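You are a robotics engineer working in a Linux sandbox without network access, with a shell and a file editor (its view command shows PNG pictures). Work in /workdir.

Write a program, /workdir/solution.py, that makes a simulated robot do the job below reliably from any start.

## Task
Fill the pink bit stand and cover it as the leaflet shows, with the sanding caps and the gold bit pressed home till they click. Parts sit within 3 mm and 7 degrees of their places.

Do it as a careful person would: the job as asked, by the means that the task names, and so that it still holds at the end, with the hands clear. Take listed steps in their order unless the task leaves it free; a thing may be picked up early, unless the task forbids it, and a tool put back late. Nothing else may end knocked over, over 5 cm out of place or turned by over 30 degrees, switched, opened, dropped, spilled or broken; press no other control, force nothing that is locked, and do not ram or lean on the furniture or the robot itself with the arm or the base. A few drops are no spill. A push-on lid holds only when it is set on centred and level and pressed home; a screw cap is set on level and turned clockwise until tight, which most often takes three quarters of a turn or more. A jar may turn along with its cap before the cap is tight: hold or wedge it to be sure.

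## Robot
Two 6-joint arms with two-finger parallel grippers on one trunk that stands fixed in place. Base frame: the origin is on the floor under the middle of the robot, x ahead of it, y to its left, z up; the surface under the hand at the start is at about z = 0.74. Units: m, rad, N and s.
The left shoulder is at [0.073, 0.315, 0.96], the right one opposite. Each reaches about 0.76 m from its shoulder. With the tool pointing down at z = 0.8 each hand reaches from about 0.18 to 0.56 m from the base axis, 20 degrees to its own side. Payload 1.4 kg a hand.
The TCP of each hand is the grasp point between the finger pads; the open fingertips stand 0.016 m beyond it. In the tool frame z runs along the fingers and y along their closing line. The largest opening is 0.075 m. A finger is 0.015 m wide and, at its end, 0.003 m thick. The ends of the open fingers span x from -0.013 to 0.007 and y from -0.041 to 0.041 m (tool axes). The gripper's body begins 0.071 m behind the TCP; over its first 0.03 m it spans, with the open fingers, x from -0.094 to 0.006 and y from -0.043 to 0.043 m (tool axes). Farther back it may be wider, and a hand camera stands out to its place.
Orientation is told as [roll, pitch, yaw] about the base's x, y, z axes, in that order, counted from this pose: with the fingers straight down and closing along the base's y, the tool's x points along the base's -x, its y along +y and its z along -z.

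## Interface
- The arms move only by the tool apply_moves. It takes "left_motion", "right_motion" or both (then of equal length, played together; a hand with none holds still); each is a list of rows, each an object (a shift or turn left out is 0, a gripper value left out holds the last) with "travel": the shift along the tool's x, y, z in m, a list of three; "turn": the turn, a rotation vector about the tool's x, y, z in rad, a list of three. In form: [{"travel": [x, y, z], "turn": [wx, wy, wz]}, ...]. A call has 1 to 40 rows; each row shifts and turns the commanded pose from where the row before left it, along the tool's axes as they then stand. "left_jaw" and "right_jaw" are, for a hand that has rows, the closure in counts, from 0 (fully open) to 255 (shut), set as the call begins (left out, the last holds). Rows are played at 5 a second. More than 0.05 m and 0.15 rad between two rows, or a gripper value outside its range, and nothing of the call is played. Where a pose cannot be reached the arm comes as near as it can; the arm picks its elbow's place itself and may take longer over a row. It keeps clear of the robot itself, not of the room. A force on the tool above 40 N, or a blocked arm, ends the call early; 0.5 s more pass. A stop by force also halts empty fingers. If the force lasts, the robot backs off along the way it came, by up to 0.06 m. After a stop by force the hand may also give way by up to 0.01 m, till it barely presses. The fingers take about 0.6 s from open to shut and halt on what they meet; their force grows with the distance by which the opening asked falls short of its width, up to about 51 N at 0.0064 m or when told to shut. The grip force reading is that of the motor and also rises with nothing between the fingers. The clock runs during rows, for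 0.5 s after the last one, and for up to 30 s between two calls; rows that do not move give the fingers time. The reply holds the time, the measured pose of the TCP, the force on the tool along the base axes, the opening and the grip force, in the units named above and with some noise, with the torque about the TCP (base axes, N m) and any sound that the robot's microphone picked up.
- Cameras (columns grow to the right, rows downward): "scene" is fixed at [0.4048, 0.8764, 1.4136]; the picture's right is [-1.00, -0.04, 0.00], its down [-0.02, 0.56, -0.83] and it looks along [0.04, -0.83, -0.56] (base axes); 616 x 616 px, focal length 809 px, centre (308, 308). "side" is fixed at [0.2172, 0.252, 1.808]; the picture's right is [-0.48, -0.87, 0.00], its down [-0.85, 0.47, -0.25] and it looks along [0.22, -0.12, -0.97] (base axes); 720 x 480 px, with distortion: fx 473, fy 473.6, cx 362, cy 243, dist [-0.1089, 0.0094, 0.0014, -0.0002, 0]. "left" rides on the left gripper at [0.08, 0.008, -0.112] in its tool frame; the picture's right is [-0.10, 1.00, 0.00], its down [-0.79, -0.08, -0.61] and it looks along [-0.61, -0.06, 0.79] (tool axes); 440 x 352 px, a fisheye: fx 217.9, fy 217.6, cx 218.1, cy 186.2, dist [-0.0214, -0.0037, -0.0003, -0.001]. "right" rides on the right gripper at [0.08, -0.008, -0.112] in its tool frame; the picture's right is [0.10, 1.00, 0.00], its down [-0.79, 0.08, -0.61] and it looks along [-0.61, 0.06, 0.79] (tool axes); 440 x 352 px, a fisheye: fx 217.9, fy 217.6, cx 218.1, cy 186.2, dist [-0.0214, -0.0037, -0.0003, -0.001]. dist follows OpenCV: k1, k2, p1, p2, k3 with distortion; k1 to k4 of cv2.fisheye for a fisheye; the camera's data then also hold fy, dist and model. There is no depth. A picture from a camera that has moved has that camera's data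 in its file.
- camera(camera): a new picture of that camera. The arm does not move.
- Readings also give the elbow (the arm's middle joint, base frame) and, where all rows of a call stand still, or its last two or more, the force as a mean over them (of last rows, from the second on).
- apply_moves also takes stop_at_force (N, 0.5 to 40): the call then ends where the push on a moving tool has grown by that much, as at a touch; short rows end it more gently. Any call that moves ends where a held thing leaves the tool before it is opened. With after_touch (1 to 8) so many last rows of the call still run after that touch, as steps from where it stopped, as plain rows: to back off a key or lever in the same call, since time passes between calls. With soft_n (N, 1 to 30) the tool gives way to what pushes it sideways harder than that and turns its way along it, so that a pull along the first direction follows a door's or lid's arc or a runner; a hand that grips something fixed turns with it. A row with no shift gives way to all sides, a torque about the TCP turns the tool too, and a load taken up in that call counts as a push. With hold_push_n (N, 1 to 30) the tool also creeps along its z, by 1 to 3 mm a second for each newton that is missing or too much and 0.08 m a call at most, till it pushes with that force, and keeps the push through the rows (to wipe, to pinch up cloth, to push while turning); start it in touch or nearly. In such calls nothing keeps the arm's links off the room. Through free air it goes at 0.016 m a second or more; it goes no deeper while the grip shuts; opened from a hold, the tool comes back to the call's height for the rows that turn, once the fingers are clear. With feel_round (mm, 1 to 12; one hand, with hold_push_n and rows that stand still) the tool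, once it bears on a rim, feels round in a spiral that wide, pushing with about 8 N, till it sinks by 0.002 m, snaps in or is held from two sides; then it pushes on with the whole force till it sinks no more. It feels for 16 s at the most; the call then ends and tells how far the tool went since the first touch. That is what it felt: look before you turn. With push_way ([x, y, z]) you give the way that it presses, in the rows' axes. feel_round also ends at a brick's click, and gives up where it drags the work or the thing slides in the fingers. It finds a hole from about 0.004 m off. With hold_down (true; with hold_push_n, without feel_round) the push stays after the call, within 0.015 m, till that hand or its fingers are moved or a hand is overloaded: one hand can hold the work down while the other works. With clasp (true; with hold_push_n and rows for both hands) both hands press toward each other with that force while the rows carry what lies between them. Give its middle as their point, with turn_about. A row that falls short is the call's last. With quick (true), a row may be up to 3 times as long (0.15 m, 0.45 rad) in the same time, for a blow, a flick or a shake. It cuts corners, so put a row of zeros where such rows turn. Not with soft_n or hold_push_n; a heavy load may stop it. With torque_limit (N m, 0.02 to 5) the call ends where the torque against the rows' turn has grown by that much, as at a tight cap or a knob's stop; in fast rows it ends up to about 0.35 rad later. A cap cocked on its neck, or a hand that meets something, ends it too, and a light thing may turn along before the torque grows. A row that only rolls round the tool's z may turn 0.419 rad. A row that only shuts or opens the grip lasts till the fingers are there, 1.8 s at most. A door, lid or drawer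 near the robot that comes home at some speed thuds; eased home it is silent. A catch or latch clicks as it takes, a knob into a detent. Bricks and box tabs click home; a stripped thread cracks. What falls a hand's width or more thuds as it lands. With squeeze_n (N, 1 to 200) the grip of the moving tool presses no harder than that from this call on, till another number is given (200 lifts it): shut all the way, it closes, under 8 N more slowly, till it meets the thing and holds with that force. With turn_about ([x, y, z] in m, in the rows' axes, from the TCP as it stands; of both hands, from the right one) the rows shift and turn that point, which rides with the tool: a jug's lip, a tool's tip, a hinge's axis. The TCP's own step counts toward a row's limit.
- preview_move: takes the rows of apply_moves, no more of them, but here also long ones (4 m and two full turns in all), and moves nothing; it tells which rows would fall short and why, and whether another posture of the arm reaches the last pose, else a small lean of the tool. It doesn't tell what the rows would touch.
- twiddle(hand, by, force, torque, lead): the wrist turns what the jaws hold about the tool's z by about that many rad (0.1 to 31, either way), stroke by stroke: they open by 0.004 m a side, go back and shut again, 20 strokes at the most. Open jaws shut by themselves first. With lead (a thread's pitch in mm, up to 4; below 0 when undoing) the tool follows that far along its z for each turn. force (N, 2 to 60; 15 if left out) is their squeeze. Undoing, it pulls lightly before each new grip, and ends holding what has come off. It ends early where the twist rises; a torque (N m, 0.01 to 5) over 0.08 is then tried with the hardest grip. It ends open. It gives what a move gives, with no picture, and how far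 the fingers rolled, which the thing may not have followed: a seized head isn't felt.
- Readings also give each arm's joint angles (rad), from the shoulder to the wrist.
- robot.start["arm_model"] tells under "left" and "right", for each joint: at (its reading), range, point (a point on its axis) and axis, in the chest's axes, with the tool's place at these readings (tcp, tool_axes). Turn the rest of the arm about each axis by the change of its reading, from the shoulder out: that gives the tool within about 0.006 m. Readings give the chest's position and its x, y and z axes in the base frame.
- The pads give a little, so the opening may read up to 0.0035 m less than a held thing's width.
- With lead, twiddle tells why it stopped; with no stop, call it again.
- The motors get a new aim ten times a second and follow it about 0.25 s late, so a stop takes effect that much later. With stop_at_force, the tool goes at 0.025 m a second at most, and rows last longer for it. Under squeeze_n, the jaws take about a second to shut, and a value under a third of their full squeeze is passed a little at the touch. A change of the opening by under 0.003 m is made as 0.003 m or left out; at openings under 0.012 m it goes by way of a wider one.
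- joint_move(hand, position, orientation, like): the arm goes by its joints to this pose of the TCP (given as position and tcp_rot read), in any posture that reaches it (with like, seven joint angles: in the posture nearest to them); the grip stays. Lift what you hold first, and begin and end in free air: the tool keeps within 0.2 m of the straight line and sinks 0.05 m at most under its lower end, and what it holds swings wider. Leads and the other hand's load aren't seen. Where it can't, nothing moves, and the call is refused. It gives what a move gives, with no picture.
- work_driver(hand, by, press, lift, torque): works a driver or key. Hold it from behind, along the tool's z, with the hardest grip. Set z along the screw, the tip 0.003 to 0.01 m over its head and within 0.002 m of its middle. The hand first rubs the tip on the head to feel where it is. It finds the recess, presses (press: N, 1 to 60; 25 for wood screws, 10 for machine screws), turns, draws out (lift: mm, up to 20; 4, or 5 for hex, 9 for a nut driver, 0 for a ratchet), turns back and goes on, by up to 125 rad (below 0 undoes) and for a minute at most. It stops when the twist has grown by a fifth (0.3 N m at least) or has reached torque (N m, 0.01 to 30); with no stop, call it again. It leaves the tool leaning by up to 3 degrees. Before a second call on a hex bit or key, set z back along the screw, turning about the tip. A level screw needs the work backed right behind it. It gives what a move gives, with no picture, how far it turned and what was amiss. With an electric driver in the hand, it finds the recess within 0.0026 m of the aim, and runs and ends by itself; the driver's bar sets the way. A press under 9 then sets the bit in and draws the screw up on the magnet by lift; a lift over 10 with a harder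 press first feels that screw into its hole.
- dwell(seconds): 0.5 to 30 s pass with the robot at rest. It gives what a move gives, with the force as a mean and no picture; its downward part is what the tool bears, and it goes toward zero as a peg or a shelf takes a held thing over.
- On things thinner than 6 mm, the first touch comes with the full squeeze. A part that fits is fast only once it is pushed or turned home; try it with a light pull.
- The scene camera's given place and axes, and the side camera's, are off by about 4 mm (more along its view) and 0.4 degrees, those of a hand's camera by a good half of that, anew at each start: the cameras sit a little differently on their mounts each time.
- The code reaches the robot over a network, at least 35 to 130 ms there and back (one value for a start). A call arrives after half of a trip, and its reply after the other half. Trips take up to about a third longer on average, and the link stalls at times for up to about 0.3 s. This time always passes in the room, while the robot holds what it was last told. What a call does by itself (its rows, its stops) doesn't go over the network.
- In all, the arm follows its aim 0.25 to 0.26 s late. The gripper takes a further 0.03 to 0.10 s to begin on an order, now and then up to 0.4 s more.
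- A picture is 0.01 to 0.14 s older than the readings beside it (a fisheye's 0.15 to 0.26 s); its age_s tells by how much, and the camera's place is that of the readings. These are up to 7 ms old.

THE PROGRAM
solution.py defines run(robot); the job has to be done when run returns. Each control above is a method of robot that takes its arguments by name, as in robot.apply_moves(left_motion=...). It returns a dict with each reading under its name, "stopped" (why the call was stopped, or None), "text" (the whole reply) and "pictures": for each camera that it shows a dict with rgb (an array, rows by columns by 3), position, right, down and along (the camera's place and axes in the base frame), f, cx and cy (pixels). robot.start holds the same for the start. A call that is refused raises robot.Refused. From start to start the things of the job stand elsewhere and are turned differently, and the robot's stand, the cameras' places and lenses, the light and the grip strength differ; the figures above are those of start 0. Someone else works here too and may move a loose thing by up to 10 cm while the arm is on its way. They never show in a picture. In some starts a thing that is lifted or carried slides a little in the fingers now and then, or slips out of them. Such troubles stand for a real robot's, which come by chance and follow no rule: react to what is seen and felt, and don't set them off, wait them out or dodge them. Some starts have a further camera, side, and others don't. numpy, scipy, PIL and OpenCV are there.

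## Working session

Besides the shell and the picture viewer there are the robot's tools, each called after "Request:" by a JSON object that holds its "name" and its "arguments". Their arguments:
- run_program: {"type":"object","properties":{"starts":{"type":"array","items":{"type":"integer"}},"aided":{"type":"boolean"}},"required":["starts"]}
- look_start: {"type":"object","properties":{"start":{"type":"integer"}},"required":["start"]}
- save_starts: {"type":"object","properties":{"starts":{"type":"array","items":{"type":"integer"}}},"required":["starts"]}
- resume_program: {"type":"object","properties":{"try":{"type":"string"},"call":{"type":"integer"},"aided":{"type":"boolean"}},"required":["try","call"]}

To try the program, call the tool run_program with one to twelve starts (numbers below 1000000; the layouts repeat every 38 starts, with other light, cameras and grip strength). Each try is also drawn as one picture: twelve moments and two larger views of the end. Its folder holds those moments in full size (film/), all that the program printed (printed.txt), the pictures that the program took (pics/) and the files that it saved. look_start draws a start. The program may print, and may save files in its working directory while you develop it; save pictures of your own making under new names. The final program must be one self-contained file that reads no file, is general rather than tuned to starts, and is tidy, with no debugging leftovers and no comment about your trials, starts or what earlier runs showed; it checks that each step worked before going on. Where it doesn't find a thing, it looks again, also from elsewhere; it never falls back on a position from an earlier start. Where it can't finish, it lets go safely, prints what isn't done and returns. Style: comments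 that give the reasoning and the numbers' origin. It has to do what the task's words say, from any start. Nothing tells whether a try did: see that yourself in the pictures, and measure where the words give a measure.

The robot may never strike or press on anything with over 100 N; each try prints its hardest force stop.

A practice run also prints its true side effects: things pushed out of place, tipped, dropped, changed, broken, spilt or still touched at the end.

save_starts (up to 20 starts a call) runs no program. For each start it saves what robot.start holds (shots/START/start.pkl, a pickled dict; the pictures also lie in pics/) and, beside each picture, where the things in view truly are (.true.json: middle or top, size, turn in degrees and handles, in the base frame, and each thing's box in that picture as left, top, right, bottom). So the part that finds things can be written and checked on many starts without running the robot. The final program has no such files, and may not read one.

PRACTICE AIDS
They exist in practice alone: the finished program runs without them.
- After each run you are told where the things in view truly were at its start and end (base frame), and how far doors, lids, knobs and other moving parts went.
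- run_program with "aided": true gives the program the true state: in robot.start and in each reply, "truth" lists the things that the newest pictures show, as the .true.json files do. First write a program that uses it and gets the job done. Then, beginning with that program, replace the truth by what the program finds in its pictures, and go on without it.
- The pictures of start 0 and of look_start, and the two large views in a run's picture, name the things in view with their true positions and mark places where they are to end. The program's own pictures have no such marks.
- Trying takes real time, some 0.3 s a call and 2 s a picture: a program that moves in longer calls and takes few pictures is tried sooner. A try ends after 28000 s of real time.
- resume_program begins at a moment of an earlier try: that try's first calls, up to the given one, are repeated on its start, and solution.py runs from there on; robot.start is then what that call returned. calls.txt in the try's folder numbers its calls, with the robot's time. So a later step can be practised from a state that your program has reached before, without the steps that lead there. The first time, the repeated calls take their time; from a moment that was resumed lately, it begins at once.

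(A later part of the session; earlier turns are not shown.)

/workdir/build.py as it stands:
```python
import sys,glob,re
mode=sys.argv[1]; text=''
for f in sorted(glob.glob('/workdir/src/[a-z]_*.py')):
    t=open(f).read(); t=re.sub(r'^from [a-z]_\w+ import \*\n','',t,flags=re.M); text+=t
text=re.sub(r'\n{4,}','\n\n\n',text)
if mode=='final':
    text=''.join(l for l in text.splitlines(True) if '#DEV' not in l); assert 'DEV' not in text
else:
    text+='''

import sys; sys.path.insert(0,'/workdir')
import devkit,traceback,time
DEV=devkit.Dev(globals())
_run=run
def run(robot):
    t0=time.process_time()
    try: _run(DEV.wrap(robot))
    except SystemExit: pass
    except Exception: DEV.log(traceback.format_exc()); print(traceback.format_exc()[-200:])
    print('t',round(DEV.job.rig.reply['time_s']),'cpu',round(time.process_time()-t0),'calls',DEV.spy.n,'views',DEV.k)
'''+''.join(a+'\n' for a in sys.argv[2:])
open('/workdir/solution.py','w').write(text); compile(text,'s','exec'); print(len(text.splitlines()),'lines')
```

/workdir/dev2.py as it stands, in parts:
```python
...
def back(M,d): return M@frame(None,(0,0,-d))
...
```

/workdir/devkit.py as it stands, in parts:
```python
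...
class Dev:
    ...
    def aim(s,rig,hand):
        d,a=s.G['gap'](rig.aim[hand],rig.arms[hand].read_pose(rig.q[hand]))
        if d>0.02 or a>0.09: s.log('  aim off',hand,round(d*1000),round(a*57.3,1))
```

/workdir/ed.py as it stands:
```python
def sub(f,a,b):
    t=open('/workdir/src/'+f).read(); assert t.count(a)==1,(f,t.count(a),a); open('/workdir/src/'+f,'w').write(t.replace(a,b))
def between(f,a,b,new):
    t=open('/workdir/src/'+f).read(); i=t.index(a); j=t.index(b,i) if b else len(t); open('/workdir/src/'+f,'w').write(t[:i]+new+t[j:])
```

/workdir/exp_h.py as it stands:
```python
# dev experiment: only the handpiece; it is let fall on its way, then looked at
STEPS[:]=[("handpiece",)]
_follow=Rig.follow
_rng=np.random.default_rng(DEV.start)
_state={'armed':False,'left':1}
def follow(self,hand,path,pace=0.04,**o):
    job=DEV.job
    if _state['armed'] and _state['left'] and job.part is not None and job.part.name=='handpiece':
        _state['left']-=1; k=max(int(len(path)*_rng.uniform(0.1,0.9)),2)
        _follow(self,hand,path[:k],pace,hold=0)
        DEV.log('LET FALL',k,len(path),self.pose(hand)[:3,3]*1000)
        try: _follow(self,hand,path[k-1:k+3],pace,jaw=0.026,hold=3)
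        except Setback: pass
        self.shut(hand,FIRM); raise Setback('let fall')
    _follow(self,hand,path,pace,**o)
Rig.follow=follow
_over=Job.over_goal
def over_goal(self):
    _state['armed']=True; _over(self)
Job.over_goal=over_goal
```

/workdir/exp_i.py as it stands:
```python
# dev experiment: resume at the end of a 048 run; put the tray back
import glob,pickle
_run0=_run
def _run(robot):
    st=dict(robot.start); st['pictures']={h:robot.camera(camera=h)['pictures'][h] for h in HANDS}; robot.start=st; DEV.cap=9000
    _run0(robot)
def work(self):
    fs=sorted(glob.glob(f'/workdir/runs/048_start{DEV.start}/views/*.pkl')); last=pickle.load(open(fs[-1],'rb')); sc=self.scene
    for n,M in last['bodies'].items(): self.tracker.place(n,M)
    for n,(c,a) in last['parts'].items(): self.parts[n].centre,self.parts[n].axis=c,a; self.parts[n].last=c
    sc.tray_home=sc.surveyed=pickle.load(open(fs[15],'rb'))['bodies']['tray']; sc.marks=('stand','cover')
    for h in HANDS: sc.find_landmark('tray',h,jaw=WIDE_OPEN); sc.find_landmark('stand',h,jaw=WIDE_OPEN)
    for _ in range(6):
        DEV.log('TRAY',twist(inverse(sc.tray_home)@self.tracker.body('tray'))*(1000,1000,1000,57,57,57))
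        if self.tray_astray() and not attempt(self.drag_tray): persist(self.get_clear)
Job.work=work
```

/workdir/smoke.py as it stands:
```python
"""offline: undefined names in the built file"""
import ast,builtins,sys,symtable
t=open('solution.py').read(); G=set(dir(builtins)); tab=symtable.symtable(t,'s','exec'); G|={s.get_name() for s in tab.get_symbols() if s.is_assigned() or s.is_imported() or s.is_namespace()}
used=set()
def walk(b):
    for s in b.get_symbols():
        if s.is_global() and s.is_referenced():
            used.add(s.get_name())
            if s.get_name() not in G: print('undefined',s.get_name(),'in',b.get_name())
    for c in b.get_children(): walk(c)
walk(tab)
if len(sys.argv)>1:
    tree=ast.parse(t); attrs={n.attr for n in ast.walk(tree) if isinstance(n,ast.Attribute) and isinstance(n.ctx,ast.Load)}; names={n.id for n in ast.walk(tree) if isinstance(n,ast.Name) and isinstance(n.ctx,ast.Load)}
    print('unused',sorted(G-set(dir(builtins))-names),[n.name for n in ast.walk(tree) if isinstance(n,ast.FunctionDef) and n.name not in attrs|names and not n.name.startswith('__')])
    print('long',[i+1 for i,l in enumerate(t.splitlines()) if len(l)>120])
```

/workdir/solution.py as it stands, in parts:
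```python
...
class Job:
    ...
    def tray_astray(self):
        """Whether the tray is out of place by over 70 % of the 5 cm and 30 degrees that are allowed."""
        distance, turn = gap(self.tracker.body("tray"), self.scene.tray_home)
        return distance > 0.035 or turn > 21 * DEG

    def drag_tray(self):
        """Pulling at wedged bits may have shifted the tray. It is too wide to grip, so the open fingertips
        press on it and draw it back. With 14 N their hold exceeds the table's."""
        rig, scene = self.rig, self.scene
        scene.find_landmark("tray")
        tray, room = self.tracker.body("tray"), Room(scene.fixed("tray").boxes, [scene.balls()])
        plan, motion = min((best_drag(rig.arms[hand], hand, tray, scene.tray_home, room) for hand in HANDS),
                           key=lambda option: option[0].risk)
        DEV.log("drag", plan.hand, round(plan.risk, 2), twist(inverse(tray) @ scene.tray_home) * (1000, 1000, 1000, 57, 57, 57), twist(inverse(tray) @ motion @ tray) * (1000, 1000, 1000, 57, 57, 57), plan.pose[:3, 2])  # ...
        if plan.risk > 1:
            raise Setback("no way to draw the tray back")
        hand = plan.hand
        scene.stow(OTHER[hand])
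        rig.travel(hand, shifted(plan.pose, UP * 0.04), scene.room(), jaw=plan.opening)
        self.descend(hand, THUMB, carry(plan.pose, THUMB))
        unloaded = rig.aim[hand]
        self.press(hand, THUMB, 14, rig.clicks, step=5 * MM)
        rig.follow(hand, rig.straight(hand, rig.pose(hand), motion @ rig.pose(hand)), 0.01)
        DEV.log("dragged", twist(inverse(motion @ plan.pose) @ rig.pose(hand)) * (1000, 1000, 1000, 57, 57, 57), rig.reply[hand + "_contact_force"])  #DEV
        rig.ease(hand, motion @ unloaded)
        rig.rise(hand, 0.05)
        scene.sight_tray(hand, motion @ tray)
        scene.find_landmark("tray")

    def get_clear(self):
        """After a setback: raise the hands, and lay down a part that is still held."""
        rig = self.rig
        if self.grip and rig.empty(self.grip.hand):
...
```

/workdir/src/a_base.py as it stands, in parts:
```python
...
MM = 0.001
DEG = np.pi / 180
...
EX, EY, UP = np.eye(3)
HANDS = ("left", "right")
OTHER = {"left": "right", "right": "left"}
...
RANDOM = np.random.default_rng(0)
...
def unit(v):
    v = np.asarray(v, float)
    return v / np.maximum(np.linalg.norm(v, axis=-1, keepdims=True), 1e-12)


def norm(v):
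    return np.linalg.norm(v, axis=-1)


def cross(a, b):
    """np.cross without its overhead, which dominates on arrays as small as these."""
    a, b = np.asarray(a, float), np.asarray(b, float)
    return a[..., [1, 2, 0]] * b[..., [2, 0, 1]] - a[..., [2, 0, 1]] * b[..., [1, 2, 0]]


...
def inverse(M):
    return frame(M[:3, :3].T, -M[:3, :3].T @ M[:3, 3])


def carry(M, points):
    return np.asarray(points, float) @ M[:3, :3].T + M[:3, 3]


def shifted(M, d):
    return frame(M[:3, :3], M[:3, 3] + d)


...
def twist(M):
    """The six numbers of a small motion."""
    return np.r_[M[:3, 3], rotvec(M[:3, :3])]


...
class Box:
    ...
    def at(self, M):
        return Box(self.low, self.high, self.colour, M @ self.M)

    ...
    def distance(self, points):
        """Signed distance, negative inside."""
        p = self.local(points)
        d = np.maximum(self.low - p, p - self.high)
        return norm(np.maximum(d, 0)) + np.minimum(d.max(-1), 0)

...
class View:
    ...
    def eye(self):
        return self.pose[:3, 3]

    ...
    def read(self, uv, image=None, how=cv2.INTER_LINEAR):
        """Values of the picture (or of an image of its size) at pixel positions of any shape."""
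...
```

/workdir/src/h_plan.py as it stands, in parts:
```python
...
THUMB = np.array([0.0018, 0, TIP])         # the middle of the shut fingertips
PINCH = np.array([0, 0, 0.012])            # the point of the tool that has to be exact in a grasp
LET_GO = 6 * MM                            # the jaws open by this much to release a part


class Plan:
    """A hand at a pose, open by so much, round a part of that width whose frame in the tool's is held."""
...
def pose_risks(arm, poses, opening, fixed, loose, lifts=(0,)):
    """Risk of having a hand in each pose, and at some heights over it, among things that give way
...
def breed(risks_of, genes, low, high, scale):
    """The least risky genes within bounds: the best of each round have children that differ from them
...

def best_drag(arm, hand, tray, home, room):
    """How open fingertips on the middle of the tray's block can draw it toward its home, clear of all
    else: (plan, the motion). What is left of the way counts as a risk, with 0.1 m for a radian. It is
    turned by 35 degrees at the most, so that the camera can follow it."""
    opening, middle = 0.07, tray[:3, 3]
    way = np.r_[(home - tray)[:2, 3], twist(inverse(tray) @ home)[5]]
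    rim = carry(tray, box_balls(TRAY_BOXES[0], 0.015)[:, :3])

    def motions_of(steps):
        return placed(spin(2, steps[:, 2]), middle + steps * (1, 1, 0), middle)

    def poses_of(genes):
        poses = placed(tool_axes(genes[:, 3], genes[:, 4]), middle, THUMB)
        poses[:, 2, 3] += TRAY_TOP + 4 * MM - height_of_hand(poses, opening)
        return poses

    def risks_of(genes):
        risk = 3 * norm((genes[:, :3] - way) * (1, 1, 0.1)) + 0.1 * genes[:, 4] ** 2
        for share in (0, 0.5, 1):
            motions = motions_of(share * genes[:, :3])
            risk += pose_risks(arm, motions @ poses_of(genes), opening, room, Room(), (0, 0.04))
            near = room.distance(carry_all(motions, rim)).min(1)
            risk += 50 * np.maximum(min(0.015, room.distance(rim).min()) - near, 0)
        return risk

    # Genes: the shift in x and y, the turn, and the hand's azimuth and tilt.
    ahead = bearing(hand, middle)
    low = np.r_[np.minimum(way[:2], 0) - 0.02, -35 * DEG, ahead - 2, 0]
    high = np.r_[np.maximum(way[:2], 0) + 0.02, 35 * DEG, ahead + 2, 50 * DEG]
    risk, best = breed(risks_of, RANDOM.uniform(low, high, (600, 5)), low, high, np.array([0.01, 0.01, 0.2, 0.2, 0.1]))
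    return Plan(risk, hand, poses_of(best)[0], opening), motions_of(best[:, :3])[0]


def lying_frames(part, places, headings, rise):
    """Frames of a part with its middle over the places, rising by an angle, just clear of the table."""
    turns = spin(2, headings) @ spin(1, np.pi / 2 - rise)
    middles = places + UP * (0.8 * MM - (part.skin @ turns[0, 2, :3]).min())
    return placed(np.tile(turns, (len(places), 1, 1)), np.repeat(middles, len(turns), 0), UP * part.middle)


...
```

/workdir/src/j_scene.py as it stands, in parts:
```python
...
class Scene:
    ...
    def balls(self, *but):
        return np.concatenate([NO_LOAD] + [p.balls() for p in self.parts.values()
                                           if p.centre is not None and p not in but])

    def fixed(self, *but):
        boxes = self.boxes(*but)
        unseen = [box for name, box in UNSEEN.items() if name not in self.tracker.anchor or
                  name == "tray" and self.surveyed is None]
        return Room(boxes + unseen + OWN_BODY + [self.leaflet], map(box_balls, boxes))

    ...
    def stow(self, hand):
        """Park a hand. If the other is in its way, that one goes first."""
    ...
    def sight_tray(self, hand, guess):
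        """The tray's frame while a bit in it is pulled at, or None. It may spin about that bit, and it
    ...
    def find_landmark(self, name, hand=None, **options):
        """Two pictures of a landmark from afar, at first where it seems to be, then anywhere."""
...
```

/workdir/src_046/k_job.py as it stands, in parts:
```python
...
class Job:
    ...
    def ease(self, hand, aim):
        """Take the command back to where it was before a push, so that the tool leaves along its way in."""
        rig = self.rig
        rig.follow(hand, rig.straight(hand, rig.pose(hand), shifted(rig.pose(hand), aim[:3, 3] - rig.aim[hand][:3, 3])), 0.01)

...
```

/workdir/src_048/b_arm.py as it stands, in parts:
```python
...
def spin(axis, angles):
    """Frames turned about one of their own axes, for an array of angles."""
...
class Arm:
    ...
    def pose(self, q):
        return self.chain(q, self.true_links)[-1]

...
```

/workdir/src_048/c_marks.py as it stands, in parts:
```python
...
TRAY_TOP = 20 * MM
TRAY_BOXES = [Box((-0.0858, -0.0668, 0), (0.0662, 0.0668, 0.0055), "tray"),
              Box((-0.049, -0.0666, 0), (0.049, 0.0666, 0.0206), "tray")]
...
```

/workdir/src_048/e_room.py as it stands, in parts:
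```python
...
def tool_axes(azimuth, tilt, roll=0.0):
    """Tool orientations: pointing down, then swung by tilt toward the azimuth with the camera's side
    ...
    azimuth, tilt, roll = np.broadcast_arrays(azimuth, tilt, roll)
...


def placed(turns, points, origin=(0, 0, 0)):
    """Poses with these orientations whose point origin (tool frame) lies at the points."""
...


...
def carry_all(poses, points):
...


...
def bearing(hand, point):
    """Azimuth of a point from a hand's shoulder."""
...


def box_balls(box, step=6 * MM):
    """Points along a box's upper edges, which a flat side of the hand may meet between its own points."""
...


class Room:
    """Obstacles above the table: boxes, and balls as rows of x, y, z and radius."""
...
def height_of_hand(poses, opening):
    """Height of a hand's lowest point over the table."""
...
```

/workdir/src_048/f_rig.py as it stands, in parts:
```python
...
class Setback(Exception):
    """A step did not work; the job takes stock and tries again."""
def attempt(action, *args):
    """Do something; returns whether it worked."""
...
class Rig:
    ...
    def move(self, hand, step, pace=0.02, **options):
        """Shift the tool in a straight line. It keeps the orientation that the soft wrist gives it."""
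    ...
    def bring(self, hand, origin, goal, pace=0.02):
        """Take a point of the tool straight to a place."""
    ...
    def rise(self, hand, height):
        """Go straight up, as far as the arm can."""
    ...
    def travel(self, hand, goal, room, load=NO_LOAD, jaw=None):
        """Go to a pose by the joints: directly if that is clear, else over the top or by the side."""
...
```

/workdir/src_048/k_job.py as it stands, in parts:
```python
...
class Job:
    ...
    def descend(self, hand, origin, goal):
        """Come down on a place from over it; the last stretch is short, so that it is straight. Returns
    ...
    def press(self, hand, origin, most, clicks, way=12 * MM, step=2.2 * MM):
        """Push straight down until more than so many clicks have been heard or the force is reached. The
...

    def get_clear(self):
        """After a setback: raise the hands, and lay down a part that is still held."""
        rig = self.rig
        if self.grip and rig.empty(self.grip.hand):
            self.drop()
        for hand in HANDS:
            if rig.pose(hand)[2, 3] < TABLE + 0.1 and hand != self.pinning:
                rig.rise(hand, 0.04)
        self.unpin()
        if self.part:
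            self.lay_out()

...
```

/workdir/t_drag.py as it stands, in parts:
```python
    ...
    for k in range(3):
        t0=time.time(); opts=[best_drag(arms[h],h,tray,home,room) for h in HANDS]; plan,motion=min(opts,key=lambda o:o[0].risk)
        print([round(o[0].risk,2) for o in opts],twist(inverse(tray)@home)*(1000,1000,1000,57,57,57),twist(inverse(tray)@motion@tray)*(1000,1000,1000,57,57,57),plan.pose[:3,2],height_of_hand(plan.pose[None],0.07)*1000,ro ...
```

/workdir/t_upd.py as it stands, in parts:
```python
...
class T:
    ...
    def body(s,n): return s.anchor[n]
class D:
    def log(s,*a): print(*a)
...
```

View /workdir/runs/050_start1161/film.png

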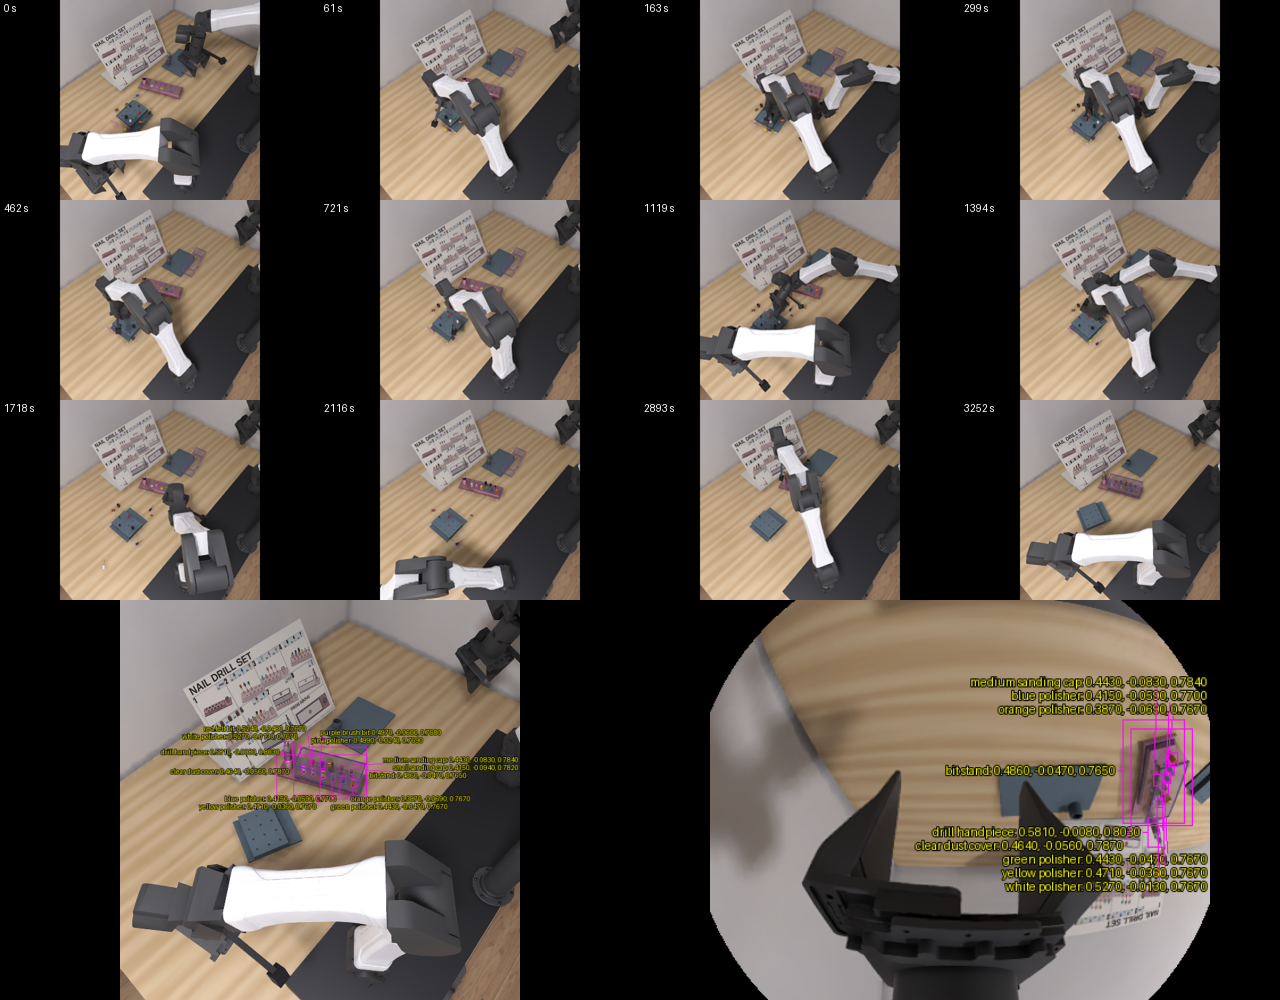

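```bash
cd /workdir && cat > /tmp/e.py <<'E'
from ed import *
between('h_plan.py','def best_drag(','def lying_frames(','''def best_drag(arm, hand, tray, home, room):
    """How shut fingertips on the tray's block can draw it toward its home, clear of all else: (plan, the
    stroke). What is left of the way counts as a risk, with 0.1 m for a radian. Drawn by a point off its
    middle, it turns as if its friction sat 0.07 m from there."""
    way = np.r_[(home - tray)[:2, 3], twist(inverse(tray) @ home)[5]]
    rim = carry(tray, box_balls(TRAY_BOXES[0], 0.015)[:, :3])

    def poses_of(genes):
        poses = placed(tool_axes(genes[:, 4], genes[:, 5]), carry(tray, genes[:, :3] * (1, 1, 0)), THUMB)
        poses[:, 2, 3] += TRAY_TOP + 4 * MM - height_of_hand(poses, 0)
        return poses

    def risks_of(genes):
        poses, lever = poses_of(genes), genes[:, :2] @ tray[:3, :2].T
        stroke, points = genes[:, 2:5] * (1, 1, 0), tray[:3, 3] + lever
        turn = cross(lever, stroke)[:, 2] / (0.07 ** 2 + norm(lever) ** 2)
        risk = 0.1 * genes[:, 5] ** 2
        for share in (0, 0.5, 1):
            motions = placed(spin(2, share * turn), points + share * stroke, 0 * UP) @ placed(0 * poses + np.eye(4), -points)
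            risk += pose_risks(arm, placed(poses, poses[:, :3, 3] + share * stroke), 0, room, Room(), (0, 0.04))
            near = room.distance(carry_all(motions, rim)).min(1)
            risk += 50 * np.maximum(min(0.02, room.distance(rim).min()) - near, 0)
        return risk + 3 * norm((np.c_[(motions @ tray - tray)[:, :2, 3], turn] - way) * (1, 1, 0.1))

    # Genes: x and y on the tray, the stroke in the world's x and y, and the hand's azimuth and tilt.
    ahead, reach = bearing(hand, tray[:3, 3]), TRAY_BOXES[1].high[:2] - 11 * MM
    low, high = np.r_[-reach, -0.05, -0.05, ahead - 1, 0], np.r_[reach, 0.05, 0.05, ahead + 1, 40 * DEG]
    risk, best = breed(risks_of, RANDOM.uniform(low, high, (600, 6)), low, high, (high - low) / 6)
    return Plan(risk, hand, poses_of(best)[0], 0), np.r_[best[0, 2:4], 0]


''')
sub('h_plan.py','''            motions = placed(spin(2, share * turn), points + share * stroke, 0 * UP) @ placed(0 * poses + np.eye(4), -points)
''','''            turns = spin(2, share * turn)
            trays = placed(turns @ tray, points + share * stroke - (turns[:, :3, :3] @ lever[..., None])[..., 0])
''')
sub('h_plan.py','''            near = room.distance(carry_all(motions, rim)).min(1)
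            risk += 50 * np.maximum(min(0.02, room.distance(rim).min()) - near, 0)
        return risk + 3 * norm((np.c_[(motions @ tray - tray)[:, :2, 3], turn] - way) * (1, 1, 0.1))
''','''            risk += 50 * np.maximum(apart - room.distance(carry_all(trays, rim)).min(1), 0)
        return risk + 3 * norm((np.c_[(trays - tray)[:, :2, 3], turn] - way) * (1, 1, 0.1))
''')
sub('h_plan.py','''    rim = carry(tray, box_balls(TRAY_BOXES[0], 0.015)[:, :3])
''','''    rim = box_balls(TRAY_BOXES[0], 0.015)[:, :3]
    apart = min(room.distance(carry(tray, rim)).min(), 0.02)
''')
between('k_job.py','    def drag_tray(self):','    def get_clear(','''    def drag_tray(self):
        """Pulling at wedged bits may have shifted the tray. It is too wide to grip, so the fingertips
        press on it and draw it back. With 14 N their hold exceeds the table's."""
        rig, scene = self.rig, self.scene
        scene.find_landmark("tray")
        tray, room = self.tracker.body("tray"), Room(scene.fixed("tray").boxes, [scene.balls()])
        plan, stroke = min((best_drag(rig.arms[hand], hand, tray, scene.tray_home, room) for hand in HANDS),
                           key=lambda option: option[0].risk)
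        DEV.log("drag", plan.hand, round(plan.risk, 2), twist(inverse(tray) @ scene.tray_home) * (1000, 1000, 1000, 57, 57, 57), carry(inverse(tray) @ plan.pose, THUMB) / MM, stroke / MM, plan.pose[:3, 2])  #DEV
        if plan.risk > 1:
            raise Setback("no way to draw the tray back")
        hand = plan.hand
        scene.stow(OTHER[hand])
        rig.travel(hand, shifted(plan.pose, UP * 0.04), scene.room(), jaw=0)
        self.descend(hand, THUMB, carry(plan.pose, THUMB))
        unloaded = rig.aim[hand]
        self.press(hand, THUMB, 14, rig.clicks, step=5 * MM)
        rig.move(hand, stroke, 0.01)
        moved = (rig.pose(hand) - plan.pose)[:3, 3] * (1, 1, 0)
        DEV.log("dragged", moved / MM, rig.reply[hand + "_contact_force"])  #DEV
        rig.ease(hand, shifted(unloaded, moved))
        rig.rise(hand, 0.02)
        scene.sight_tray(hand, shifted(tray, moved))
        rig.rise(hand, 0.03)
        scene.find_landmark("tray")

''')
E
PYTHONPATH=/workdir:$PYTHONPATH python /tmp/e.py; python build.py dev "$(cat exp_i.py)"; python smoke.py; sed -i 's/plan,motion=min/plan,stroke=min/; s/^        print.*/        print([round(o[0].risk,2) for o in opts],carry(inverse(tray)@plan.pose,THUMB)*1000,stroke*1000,round(time.time()-t0,1)); break/' t_drag.py; OMP_NUM_THREADS=1 python t_drag.py
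```

```text
3186 lines
048_start1161 home [485.6 186.  739.9] 4.115142002639945 stand [476.2 -59.5 739.9] 24.687662276499815
[np.float64(0.35), np.float64(0.48)] [ 38.1 -37.1  24.7] [ 50. -50.   0.] 4.5
048_start1140 home [492.3 234.9 739.8] -0.12863084673040479 stand [420.4  87.9 740.5] -1.2894238499699775
[np.float64(0.09), np.float64(6.19)] [ -8.2 -27.4  25. ] [-50. -50.   0.] 3.9
```

Request:
{"name": "resume_program", "arguments": {"try": "runs/048_start1161", "call": 1485, "aided": true}}

```text
start 1161: the program ran to its end; ended at 3252 s after 159 calls; force stops 0; side effects: none; picture: runs/051_start1161/film.png
truly, at the start (base frame, m): bit stand middle [0.486, -0.047, 0.765], turned 22.0 degrees; orange polisher middle [0.408, 0.189, 0.752], turned 129.0 degrees; blue polisher middle [0.556, 0.094, 0.746], turned -21.0 degrees; green polisher middle [0.445, 0.207, 0.768], turned -161.0 degrees; yellow polisher middle [0.46, 0.274, 0.746], turned -104.0 degrees; pink polisher middle [0.523, 0.293, 0.746], turned -91.0 degrees; white polisher middle [0.45, 0.234, 0.767], turned -88.0 degrees; small mandrel middle [0.516, 0.172, 0.765], turned -88.0 degrees; medium mandrel middle [0.421, 0.113, 0.752], turned -156.0 degrees; large mandrel middle [0.482, 0.235, 0.77], turned -88.0 degrees; purple brush bit middle [0.415, 0.261, 0.746], turned 106.0 degrees; red felt bit middle [0.452, 0.17, 0.766], turned -88.0 degrees; drill handpiece middle [0.576, -0.226, 0.799], turned -85.0 degrees; clear dust cover middle [0.446, -0.325, 0.781], turned 101.0 degrees; small sanding cap middle [0.416, 0.145, 0.753], turned -88.0 degrees; medium sanding cap middle [0.572, 0.227, 0.746], turned -15.0 degrees
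truly, at the end (base frame, m): bit stand middle [0.486, -0.047, 0.765], turned 22.0 degrees; orange polisher middle [0.387, -0.069, 0.767], turned 146.0 degrees; blue polisher middle [0.415, -0.059, 0.77], turned 67.0 degrees; green polisher middle [0.443, -0.047, 0.767], turned -163.0 degrees; yellow polisher middle [0.471, -0.036, 0.767], turned 148.0 degrees; pink polisher middle [0.499, -0.024, 0.769], turned 67.0 degrees; white polisher middle [0.527, -0.013, 0.767], turned 116.0 degrees; purple brush bit middle [0.497, -0.06, 0.768], turned 7.0 degrees; red felt bit middle [0.524, -0.048, 0.767], turned -39.0 degrees; drill handpiece middle [0.581, -0.008, 0.803], turned -58.0 degrees; clear dust cover middle [0.464, -0.056, 0.787], turned -158.0 degrees; small sanding cap middle [0.415, -0.094, 0.782], turned 72.0 degrees; medium sanding cap middle [0.443, -0.083, 0.784], turned -25.0 degrees; large sanding cap middle [0.47, -0.069, 0.786], turned -18.0 degrees; gold carbide bit middle [0.581, -0.008, 0.863], turned 37.0 degrees; drill board middle [0.531, -0.29, 0.758], turned -85.0 degrees
Not done: orange, blue, green, yellow, pink, white, small mandrel, medium mandrel, large mandrel, small cap, medium cap, large cap, purple, red, cover, handpiece, gold
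t 3252 cpu 37 calls 159 views 40
```

```bash
cd /workdir; grep -v "press\|\[v\|rough" runs/051_start1161/log.txt | cut -c1-220
```

```text
TRAY [-16.3  67.8  -0.3  -0.5  -0.5  87.7]
drag left 0.35 [-67.4 -18.1   0.1   0.5   0.5 -87.7] [ 38.  -35.1  24.7] [ 50. -50.   0.] [ 0.2 -0.  -1. ]
dragged [ 31.3 -36.   -0. ] [-6.6, 4.4, 16.6]
   tray share 0.85
TRAY [ 9.3 35.4  0.1 -0.1  0.  84.8]
drag left 0.31 [-35.9   5.4  -0.1   0.2   0.1 -84.9] [-38.  -48.8  24.7] [-50. -50.   0.] [ 0.2 -0.1 -1. ]
dragged [-32.3 -40.9  -0. ] [6.7, 2.9, 14.5]
   tray share 0.73
TRAY [-19.3   1.9   0.1  -0.1  -0.   79.9]
drag left 0.29 [  1.3 -19.4  -0.1   0.2   0.  -80. ] [38.  55.6 24.4] [50. 50.  0.] [ 0.  0. -1.]
dragged [30.1 33.7 -0. ] [-6.2, -3.8, 15.1]
   tray share 0.86
TRAY [ 4.8 23.9  0.1 -0.1 -0.  73.7]
drag left 0.25 [-24.1  -2.2  -0.2   0.2   0.1 -73.7] [-38.  -55.7  24.7] [-50. -50.   0.] [ 0.2 -0.1 -1. ]
dragged [-30.3 -41.2  -0. ] [5.0, 1.8, 12.9]
   tray share 0.77
TRAY [-19.5  -9.6   0.1  -0.1  -0.   67.6]
drag left 0.22 [ 16.  -13.6   0.    0.1   0.1 -67.6] [28.4 55.6 24.4] [50. 50.  0.] [ 0. -0. -1.]
dragged [24.5 41.3 -0. ] [-5.5, -4.4, 20.6]
   tray share 0.9
TRAY [ 1.7 22.2  0.1 -0.1 -0.  63.6]
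drag left 0.21 [-20.6  -8.6  -0.1   0.1   0.  -63.6] [-32.7 -55.6  24.7] [-50. -50.   0.] [ 0.1 -0.1 -1. ]
dragged [-32.5 -41.4  -0. ] [4.8, 2.7, 13.5]
   tray share 0.75
```

```bash
cd /workdir && cat > /tmp/e.py <<'E'
from ed import *
between('h_plan.py','def best_drag(','def lying_frames(','''def best_push(arm, hand, tray, home, room):
    """How shut fingertips can push at a wall of the tray's block so that it gets nearer its home, clear of
    all else: (plan, the stroke). What is left of the way counts as a risk, with 0.1 m for a radian.
    Pushed off its middle, the tray turns as if its friction sat 0.07 m from there."""
    way = np.r_[(home - tray)[:2, 3], twist(inverse(tray) @ home)[5]]
    rim, itself = box_balls(TRAY_BOXES[0], 0.015)[:, :3], Room([box.at(tray) for box in TRAY_BOXES])
    apart, run_up = min(room.distance(carry(tray, rim)).min(), 0.02), 0.02

    def pushes_of(genes):
        """The tool's first poses, and from the tray's middle the points pushed at and the ways pushed."""
        turns = spin(2, np.round(genes[:, 0]) * np.pi / 2)
        lever = (genes[:, 1:2] * turns[:, :3, 1] - turns[:, :3, 0]) * TRAY_BOXES[1].high @ tray[:3, :3].T
        inward = unit(turns[:, :3, 0] @ tray[:3, :3].T * (1, 1, 0))
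        poses = placed(tool_axes(genes[:, 3], genes[:, 4]), tray[:3, 3] + lever - run_up * inward, THUMB)
        poses[:, 2, 3] += 0.011 - height_of_hand(poses, 0)           # halfway between ledge and top
        return poses, lever, inward

    def risks_of(genes):
        poses, lever, inward = pushes_of(genes)
        stroke = genes[:, 2:3] * inward
        turn = cross(lever, stroke)[:, 2] / (0.07 ** 2 + norm(lever) ** 2)
        risk = pose_risks(arm, poses, 0, itself, Room(), (0, 0.04)) + 0.05 * genes[:, 4] ** 2
        for share in (0, 0.5, 1):
            turns = spin(2, share * turn)
            swung = np.einsum("nij,nj->ni", turns[:, :3, :3], lever)
            trays = placed(turns @ tray, tray[:3, 3] + lever - swung + share * stroke)
            hands = placed(poses, poses[:, :3, 3] + share * (stroke + run_up * inward))
            risk += pose_risks(arm, hands, 0, room, Room(), (0, 0.04))
            risk += 50 * np.maximum(apart - room.distance(carry_all(trays, rim)).min(1), 0)
        return risk + 3 * norm((np.c_[(trays - tray)[:, :2, 3], turn] - way) * (1, 1, 0.1))

    # Genes: the wall, the place along it, the stroke's length, and the hand's azimuth and tilt.
    ahead = bearing(hand, tray[:3, 3])
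    low, high = np.array([-0.5, -0.75, 0, ahead - 1.5, 0]), np.array([3.5, 0.75, 0.05, ahead + 1.5, 40 * DEG])
    risk, best = breed(risks_of, RANDOM.uniform(low, high, (500, 5)), low, high, (high - low) / 8)
    poses, _, inward = pushes_of(best)
    return Plan(risk, hand, poses[0], 0), (run_up + best[0, 2]) * inward[0]


''')
between('k_job.py','    def drag_tray(self):','    def get_clear(','''    def push_tray(self):
        """Pulling at wedged bits may have shifted the tray. It is too wide to grip, so it is pushed back."""
        rig, scene = self.rig, self.scene
        scene.find_landmark("tray")
        tray, room = self.tracker.body("tray"), Room(scene.fixed("tray").boxes, [scene.balls()])
        plan, stroke = min((best_push(rig.arms[hand], hand, tray, scene.tray_home, room) for hand in HANDS),
                           key=lambda option: option[0].risk)
        DEV.log("push", plan.hand, round(plan.risk, 2), twist(inverse(tray) @ scene.tray_home) * (1000, 1000, 1000, 57, 57, 57), carry(inverse(tray) @ plan.pose, THUMB) / MM, stroke / MM, plan.pose[:3, 2])  #DEV
        if plan.risk > 1:
            raise Setback("no way to push the tray back")
        hand, start = plan.hand, carry(plan.pose, THUMB)
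        scene.stow(OTHER[hand])
        rig.travel(hand, shifted(plan.pose, UP * 0.04), scene.room(), jaw=0)
        self.descend(hand, THUMB, start)
        rig.bring(hand, THUMB, start + stroke, 0.008)
        DEV.log("pushed", (carry(rig.pose(hand), THUMB) - start) / MM, rig.reply[hand + "_contact_force"])  #DEV
        rig.move(hand, -0.012 * unit(stroke))
        rig.rise(hand, 0.05)
        scene.find_landmark("tray")

''')
sub('k_job.py','''        for _ in range(6):
            if self.tray_astray() and not attempt(self.drag_tray):''','''        for _ in range(10):
            if self.tray_astray() and not attempt(self.push_tray):''')
E
PYTHONPATH=/workdir:$PYTHONPATH python /tmp/e.py; sed -i 's/drag_tray/push_tray/; s/range(6)/range(10)/' exp_i.py; python build.py dev "$(cat exp_i.py)"; python smoke.py; sed -i 's/best_drag/best_push/' t_drag.py; OMP_NUM_THREADS=1 python t_drag.py; grep -n "^SHOVED\|^IN_HAND\|^TOUCHED\|^ON_TABLE" src/*.py
```

```text
3187 lines
048_start1161 home [485.6 186.  739.9] 4.115142002639945 stand [476.2 -59.5 739.9] 24.687662276499815
[np.float64(0.42), np.float64(0.53)] [ 69.  -50.1  11.7] [  4.2 -69.8  -0. ] 4.6
048_start1140 home [492.3 234.9 739.8] -0.12863084673040479 stand [420.4  87.9 740.5] -1.2894238499699775
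[np.float64(0.21), np.float64(8.34)] [69.   4.3 13. ] [-65.1 -25.8  -0. ] 3.8
src/d_track.py:13:ON_TABLE = np.array([0, 0, 0.3 * MM, 2e-3, 2e-3, 0])      # a landmark lies flat, but for this
src/d_track.py:15:IN_HAND = np.array([3 * MM, 3 * MM, 3 * MM, 0.03, 0.03, 0.03])      # how well a hand knows what it holds
src/d_track.py:16:SHOVED = np.array([0.01, 0.01, 0, 0, 0, 0.08])            # how well a footprint gives its place
src/d_track.py:17:TOUCHED = SHOVED / 30                                     # how far a landmark may go when it is touched
```

```bash
cd /workdir && cat > /tmp/e.py <<'E'
from ed import *
sub('h_plan.py','''    apart, run_up = min(room.distance(carry(tray, rim)).min(), 0.02), 0.02
''','''    apart = min(room.distance(carry(tray, rim)).min(), 0.02)
''')
t=open('/workdir/src/h_plan.py').read().replace('run_up','RUN_UP'); open('/workdir/src/h_plan.py','w').write(t)
sub('h_plan.py','''LET_GO = 6 * MM                            # the jaws open by this much to release a part
''','''LET_GO = 6 * MM                            # the jaws open by this much to release a part
RUN_UP = 20 * MM                           # a push begins this far off, which leaves room for the fingers' flare
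''')
sub('k_job.py','''        rig.move(hand, -0.012 * unit(stroke))
        rig.rise(hand, 0.05)
''','''        rig.move(hand, -0.012 * unit(stroke))
        rig.rise(hand, 0.05)
        scene.sight_tray(hand, shifted(tray, stroke - RUN_UP * unit(stroke)))
''')
E
PYTHONPATH=/workdir:$PYTHONPATH python /tmp/e.py; python build.py dev "$(cat exp_i.py)"; python smoke.py
```

```text
3189 lines
```

Request:
{"name": "resume_program", "arguments": {"try": "runs/048_start1161", "call": 1485, "aided": true}}

```text
start 1161: the program ran to its end; ended at 3218 s after 129 calls; force stops 0; side effects: none; picture: runs/052_start1161/film.png
truly, at the start (base frame, m): bit stand middle [0.486, -0.047, 0.765], turned 22.0 degrees; orange polisher middle [0.408, 0.189, 0.752], turned 129.0 degrees; blue polisher middle [0.556, 0.094, 0.746], turned -21.0 degrees; green polisher middle [0.445, 0.207, 0.768], turned -161.0 degrees; yellow polisher middle [0.46, 0.274, 0.746], turned -104.0 degrees; pink polisher middle [0.523, 0.293, 0.746], turned -91.0 degrees; white polisher middle [0.45, 0.234, 0.767], turned -88.0 degrees; small mandrel middle [0.516, 0.172, 0.765], turned -88.0 degrees; medium mandrel middle [0.421, 0.113, 0.752], turned -156.0 degrees; large mandrel middle [0.482, 0.235, 0.77], turned -88.0 degrees; purple brush bit middle [0.415, 0.261, 0.746], turned 106.0 degrees; red felt bit middle [0.452, 0.17, 0.766], turned -88.0 degrees; drill handpiece middle [0.576, -0.226, 0.799], turned -85.0 degrees; clear dust cover middle [0.446, -0.325, 0.781], turned 101.0 degrees; small sanding cap middle [0.416, 0.145, 0.753], turned -88.0 degrees; medium sanding cap middle [0.572, 0.227, 0.746], turned -15.0 degrees
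truly, at the end (base frame, m): bit stand middle [0.486, -0.047, 0.765], turned 22.0 degrees; orange polisher middle [0.387, -0.069, 0.767], turned 146.0 degrees; blue polisher middle [0.415, -0.059, 0.77], turned 67.0 degrees; green polisher middle [0.443, -0.047, 0.767], turned -163.0 degrees; yellow polisher middle [0.471, -0.036, 0.767], turned 148.0 degrees; pink polisher middle [0.499, -0.024, 0.769], turned 67.0 degrees; white polisher middle [0.527, -0.013, 0.767], turned 116.0 degrees; large mandrel middle [0.469, -0.07, 0.77], turned 42.0 degrees; purple brush bit middle [0.497, -0.06, 0.768], turned 7.0 degrees; red felt bit middle [0.524, -0.048, 0.767], turned -39.0 degrees; drill handpiece middle [0.581, -0.008, 0.803], turned -58.0 degrees; clear dust cover middle [0.464, -0.056, 0.787], turned -158.0 degrees; small sanding cap middle [0.415, -0.094, 0.782], turned 72.0 degrees; medium sanding cap middle [0.443, -0.083, 0.784], turned -25.0 degrees; large sanding cap middle [0.47, -0.069, 0.786], turned -18.0 degrees; gold carbide bit middle [0.581, -0.008, 0.863], turned 37.0 degrees
Not done: orange, blue, green, yellow, pink, white, small mandrel, medium mandrel, large mandrel, small cap, medium cap, large cap, purple, red, cover, handpiece, gold
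t 3218 cpu 35 calls 129 views 40
```

```bash
cd /workdir; grep -v "press\|\[v\|rough" runs/052_start1161/log.txt | cut -c1-220
```

```text
TRAY [-16.4  67.9  -0.3  -0.5  -0.5  87.7]
push left 0.42 [-67.3 -18.    0.1   0.5   0.5 -87.6] [ 69.  -50.1  11.6] [  2.7 -69.9  -0. ] [ 0.2 -0.1 -1. ]
pushed [  5.6 -61.9   2.1] [-3.6, 1.6, 3.2]
   tray share 0.84
TRAY [-23.9  34.    0.1  -0.1  -0.   74.4]
push left 0.35 [-25.9 -31.4  -0.1   0.1   0.  -74.3] [ 69.  -50.   11.9] [-13.6 -68.7  -0. ] [ 0.1 -0.1 -1. ]
pushed [ -8.2 -63.4   0.5] [-1.6, 1.7, 1.8]
   tray share 0.87
TRAY [-40.1   0.9  -0.   -0.1  -0.   60.5]
push left 0.27 [ 18.6 -35.2   0.    0.1   0.  -60.6] [-69.   49.9  11.5] [29.6 63.4  0. ] [ 0. -0. -1.]
pushed [26.  60.  -0.1] [-3.4, -0.1, 1.2]
   tray share 0.87
TRAY [-13.6  29.2   0.2  -0.1  -0.   48.4]
push left 0.21 [-13.1 -29.5  -0.2   0.1   0.  -48.4] [36.8 86.6 11.4] [ 55.7 -42.4   0. ] [ 0.1  0.  -1. ]
pushed [ 51.7 -37.    2.1] [-5.4, 2.0, 3.2]
   tray share 0.93
TRAY [ 5.2 -6.1  0.  -0.1 -0.  33.1]
push left 0.16 [ -1.6   7.7  -0.1   0.1   0.1 -33.1] [ 69.  -50.   12.4] [-47.7 -36.5  -0. ] [ 0.3 -0.1 -1. ]
pushed [-38.4 -33.8   0.6] [6.1, 0.1, -1.3]
   tray share 0.7
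TRAY [-21.8 -16.4   0.1  -0.1  -0.   24.1]
push left 0.08 [ 26.5   6.   -0.    0.1   0.1 -24. ] [-69.   49.9  11.3] [60.8 32.7  0. ] [-0. -0. -1.]
pushed [53.6 32.6  0.4] [-1.9, -0.7, 1.7]
   tray share 0.91
TRAY [11.9 -9.5  0.2 -0.1 -0.1 12. ]
TRAY [11.9 -9.5  0.2 -0.1 -0.1 12. ]
TRAY [11.9 -9.5  0.2 -0.1 -0.1 12. ]
TRAY [11.9 -9.5  0.2 -0.1 -0.1 12. ]
```

```bash
cd /workdir && sed -i 's/^STEPS\[:\]=.*/STEPS[:]=[("cover",),("handpiece",)]/' exp_h.py && python build.py dev "$(cat exp_h.py)" && python smoke.py; cat brief.sh
```

```text
3193 lines
#!/bin/bash
# brief.sh RUN : one line per attempt
awk '/^=====/{if(l)print l; l=$0; sub(/===== /,"",l); next} /^take/{l=l" | take "$2" "($3~/left|right/?substr($3,1,1)" r"$5" s"$7:substr($4,1,1)" r"$6" s"$8)} /^lay/{l=l" lay"} /^pin/{l=l" pin"$2} /^draw/{n++; d=$7} /^  gauge|^!!!!!|^lay/{if(n)l=l" draw"n":"d; n=0} /^poke/{l=l" p"} /^again/{l=l" AGAIN"} /^seat/{l=l" seat"} /snap|click/{l=l" CLICK"} /left the tool/{if($0~/<</)l=l" SLIP"} /^!!!!!/{s=$0; sub(/!!!!! SETBACK (the )?/,"",s); l=l" !"substr(s,1,44)} END{print l}' /workdir/runs/$1/log.txt
```

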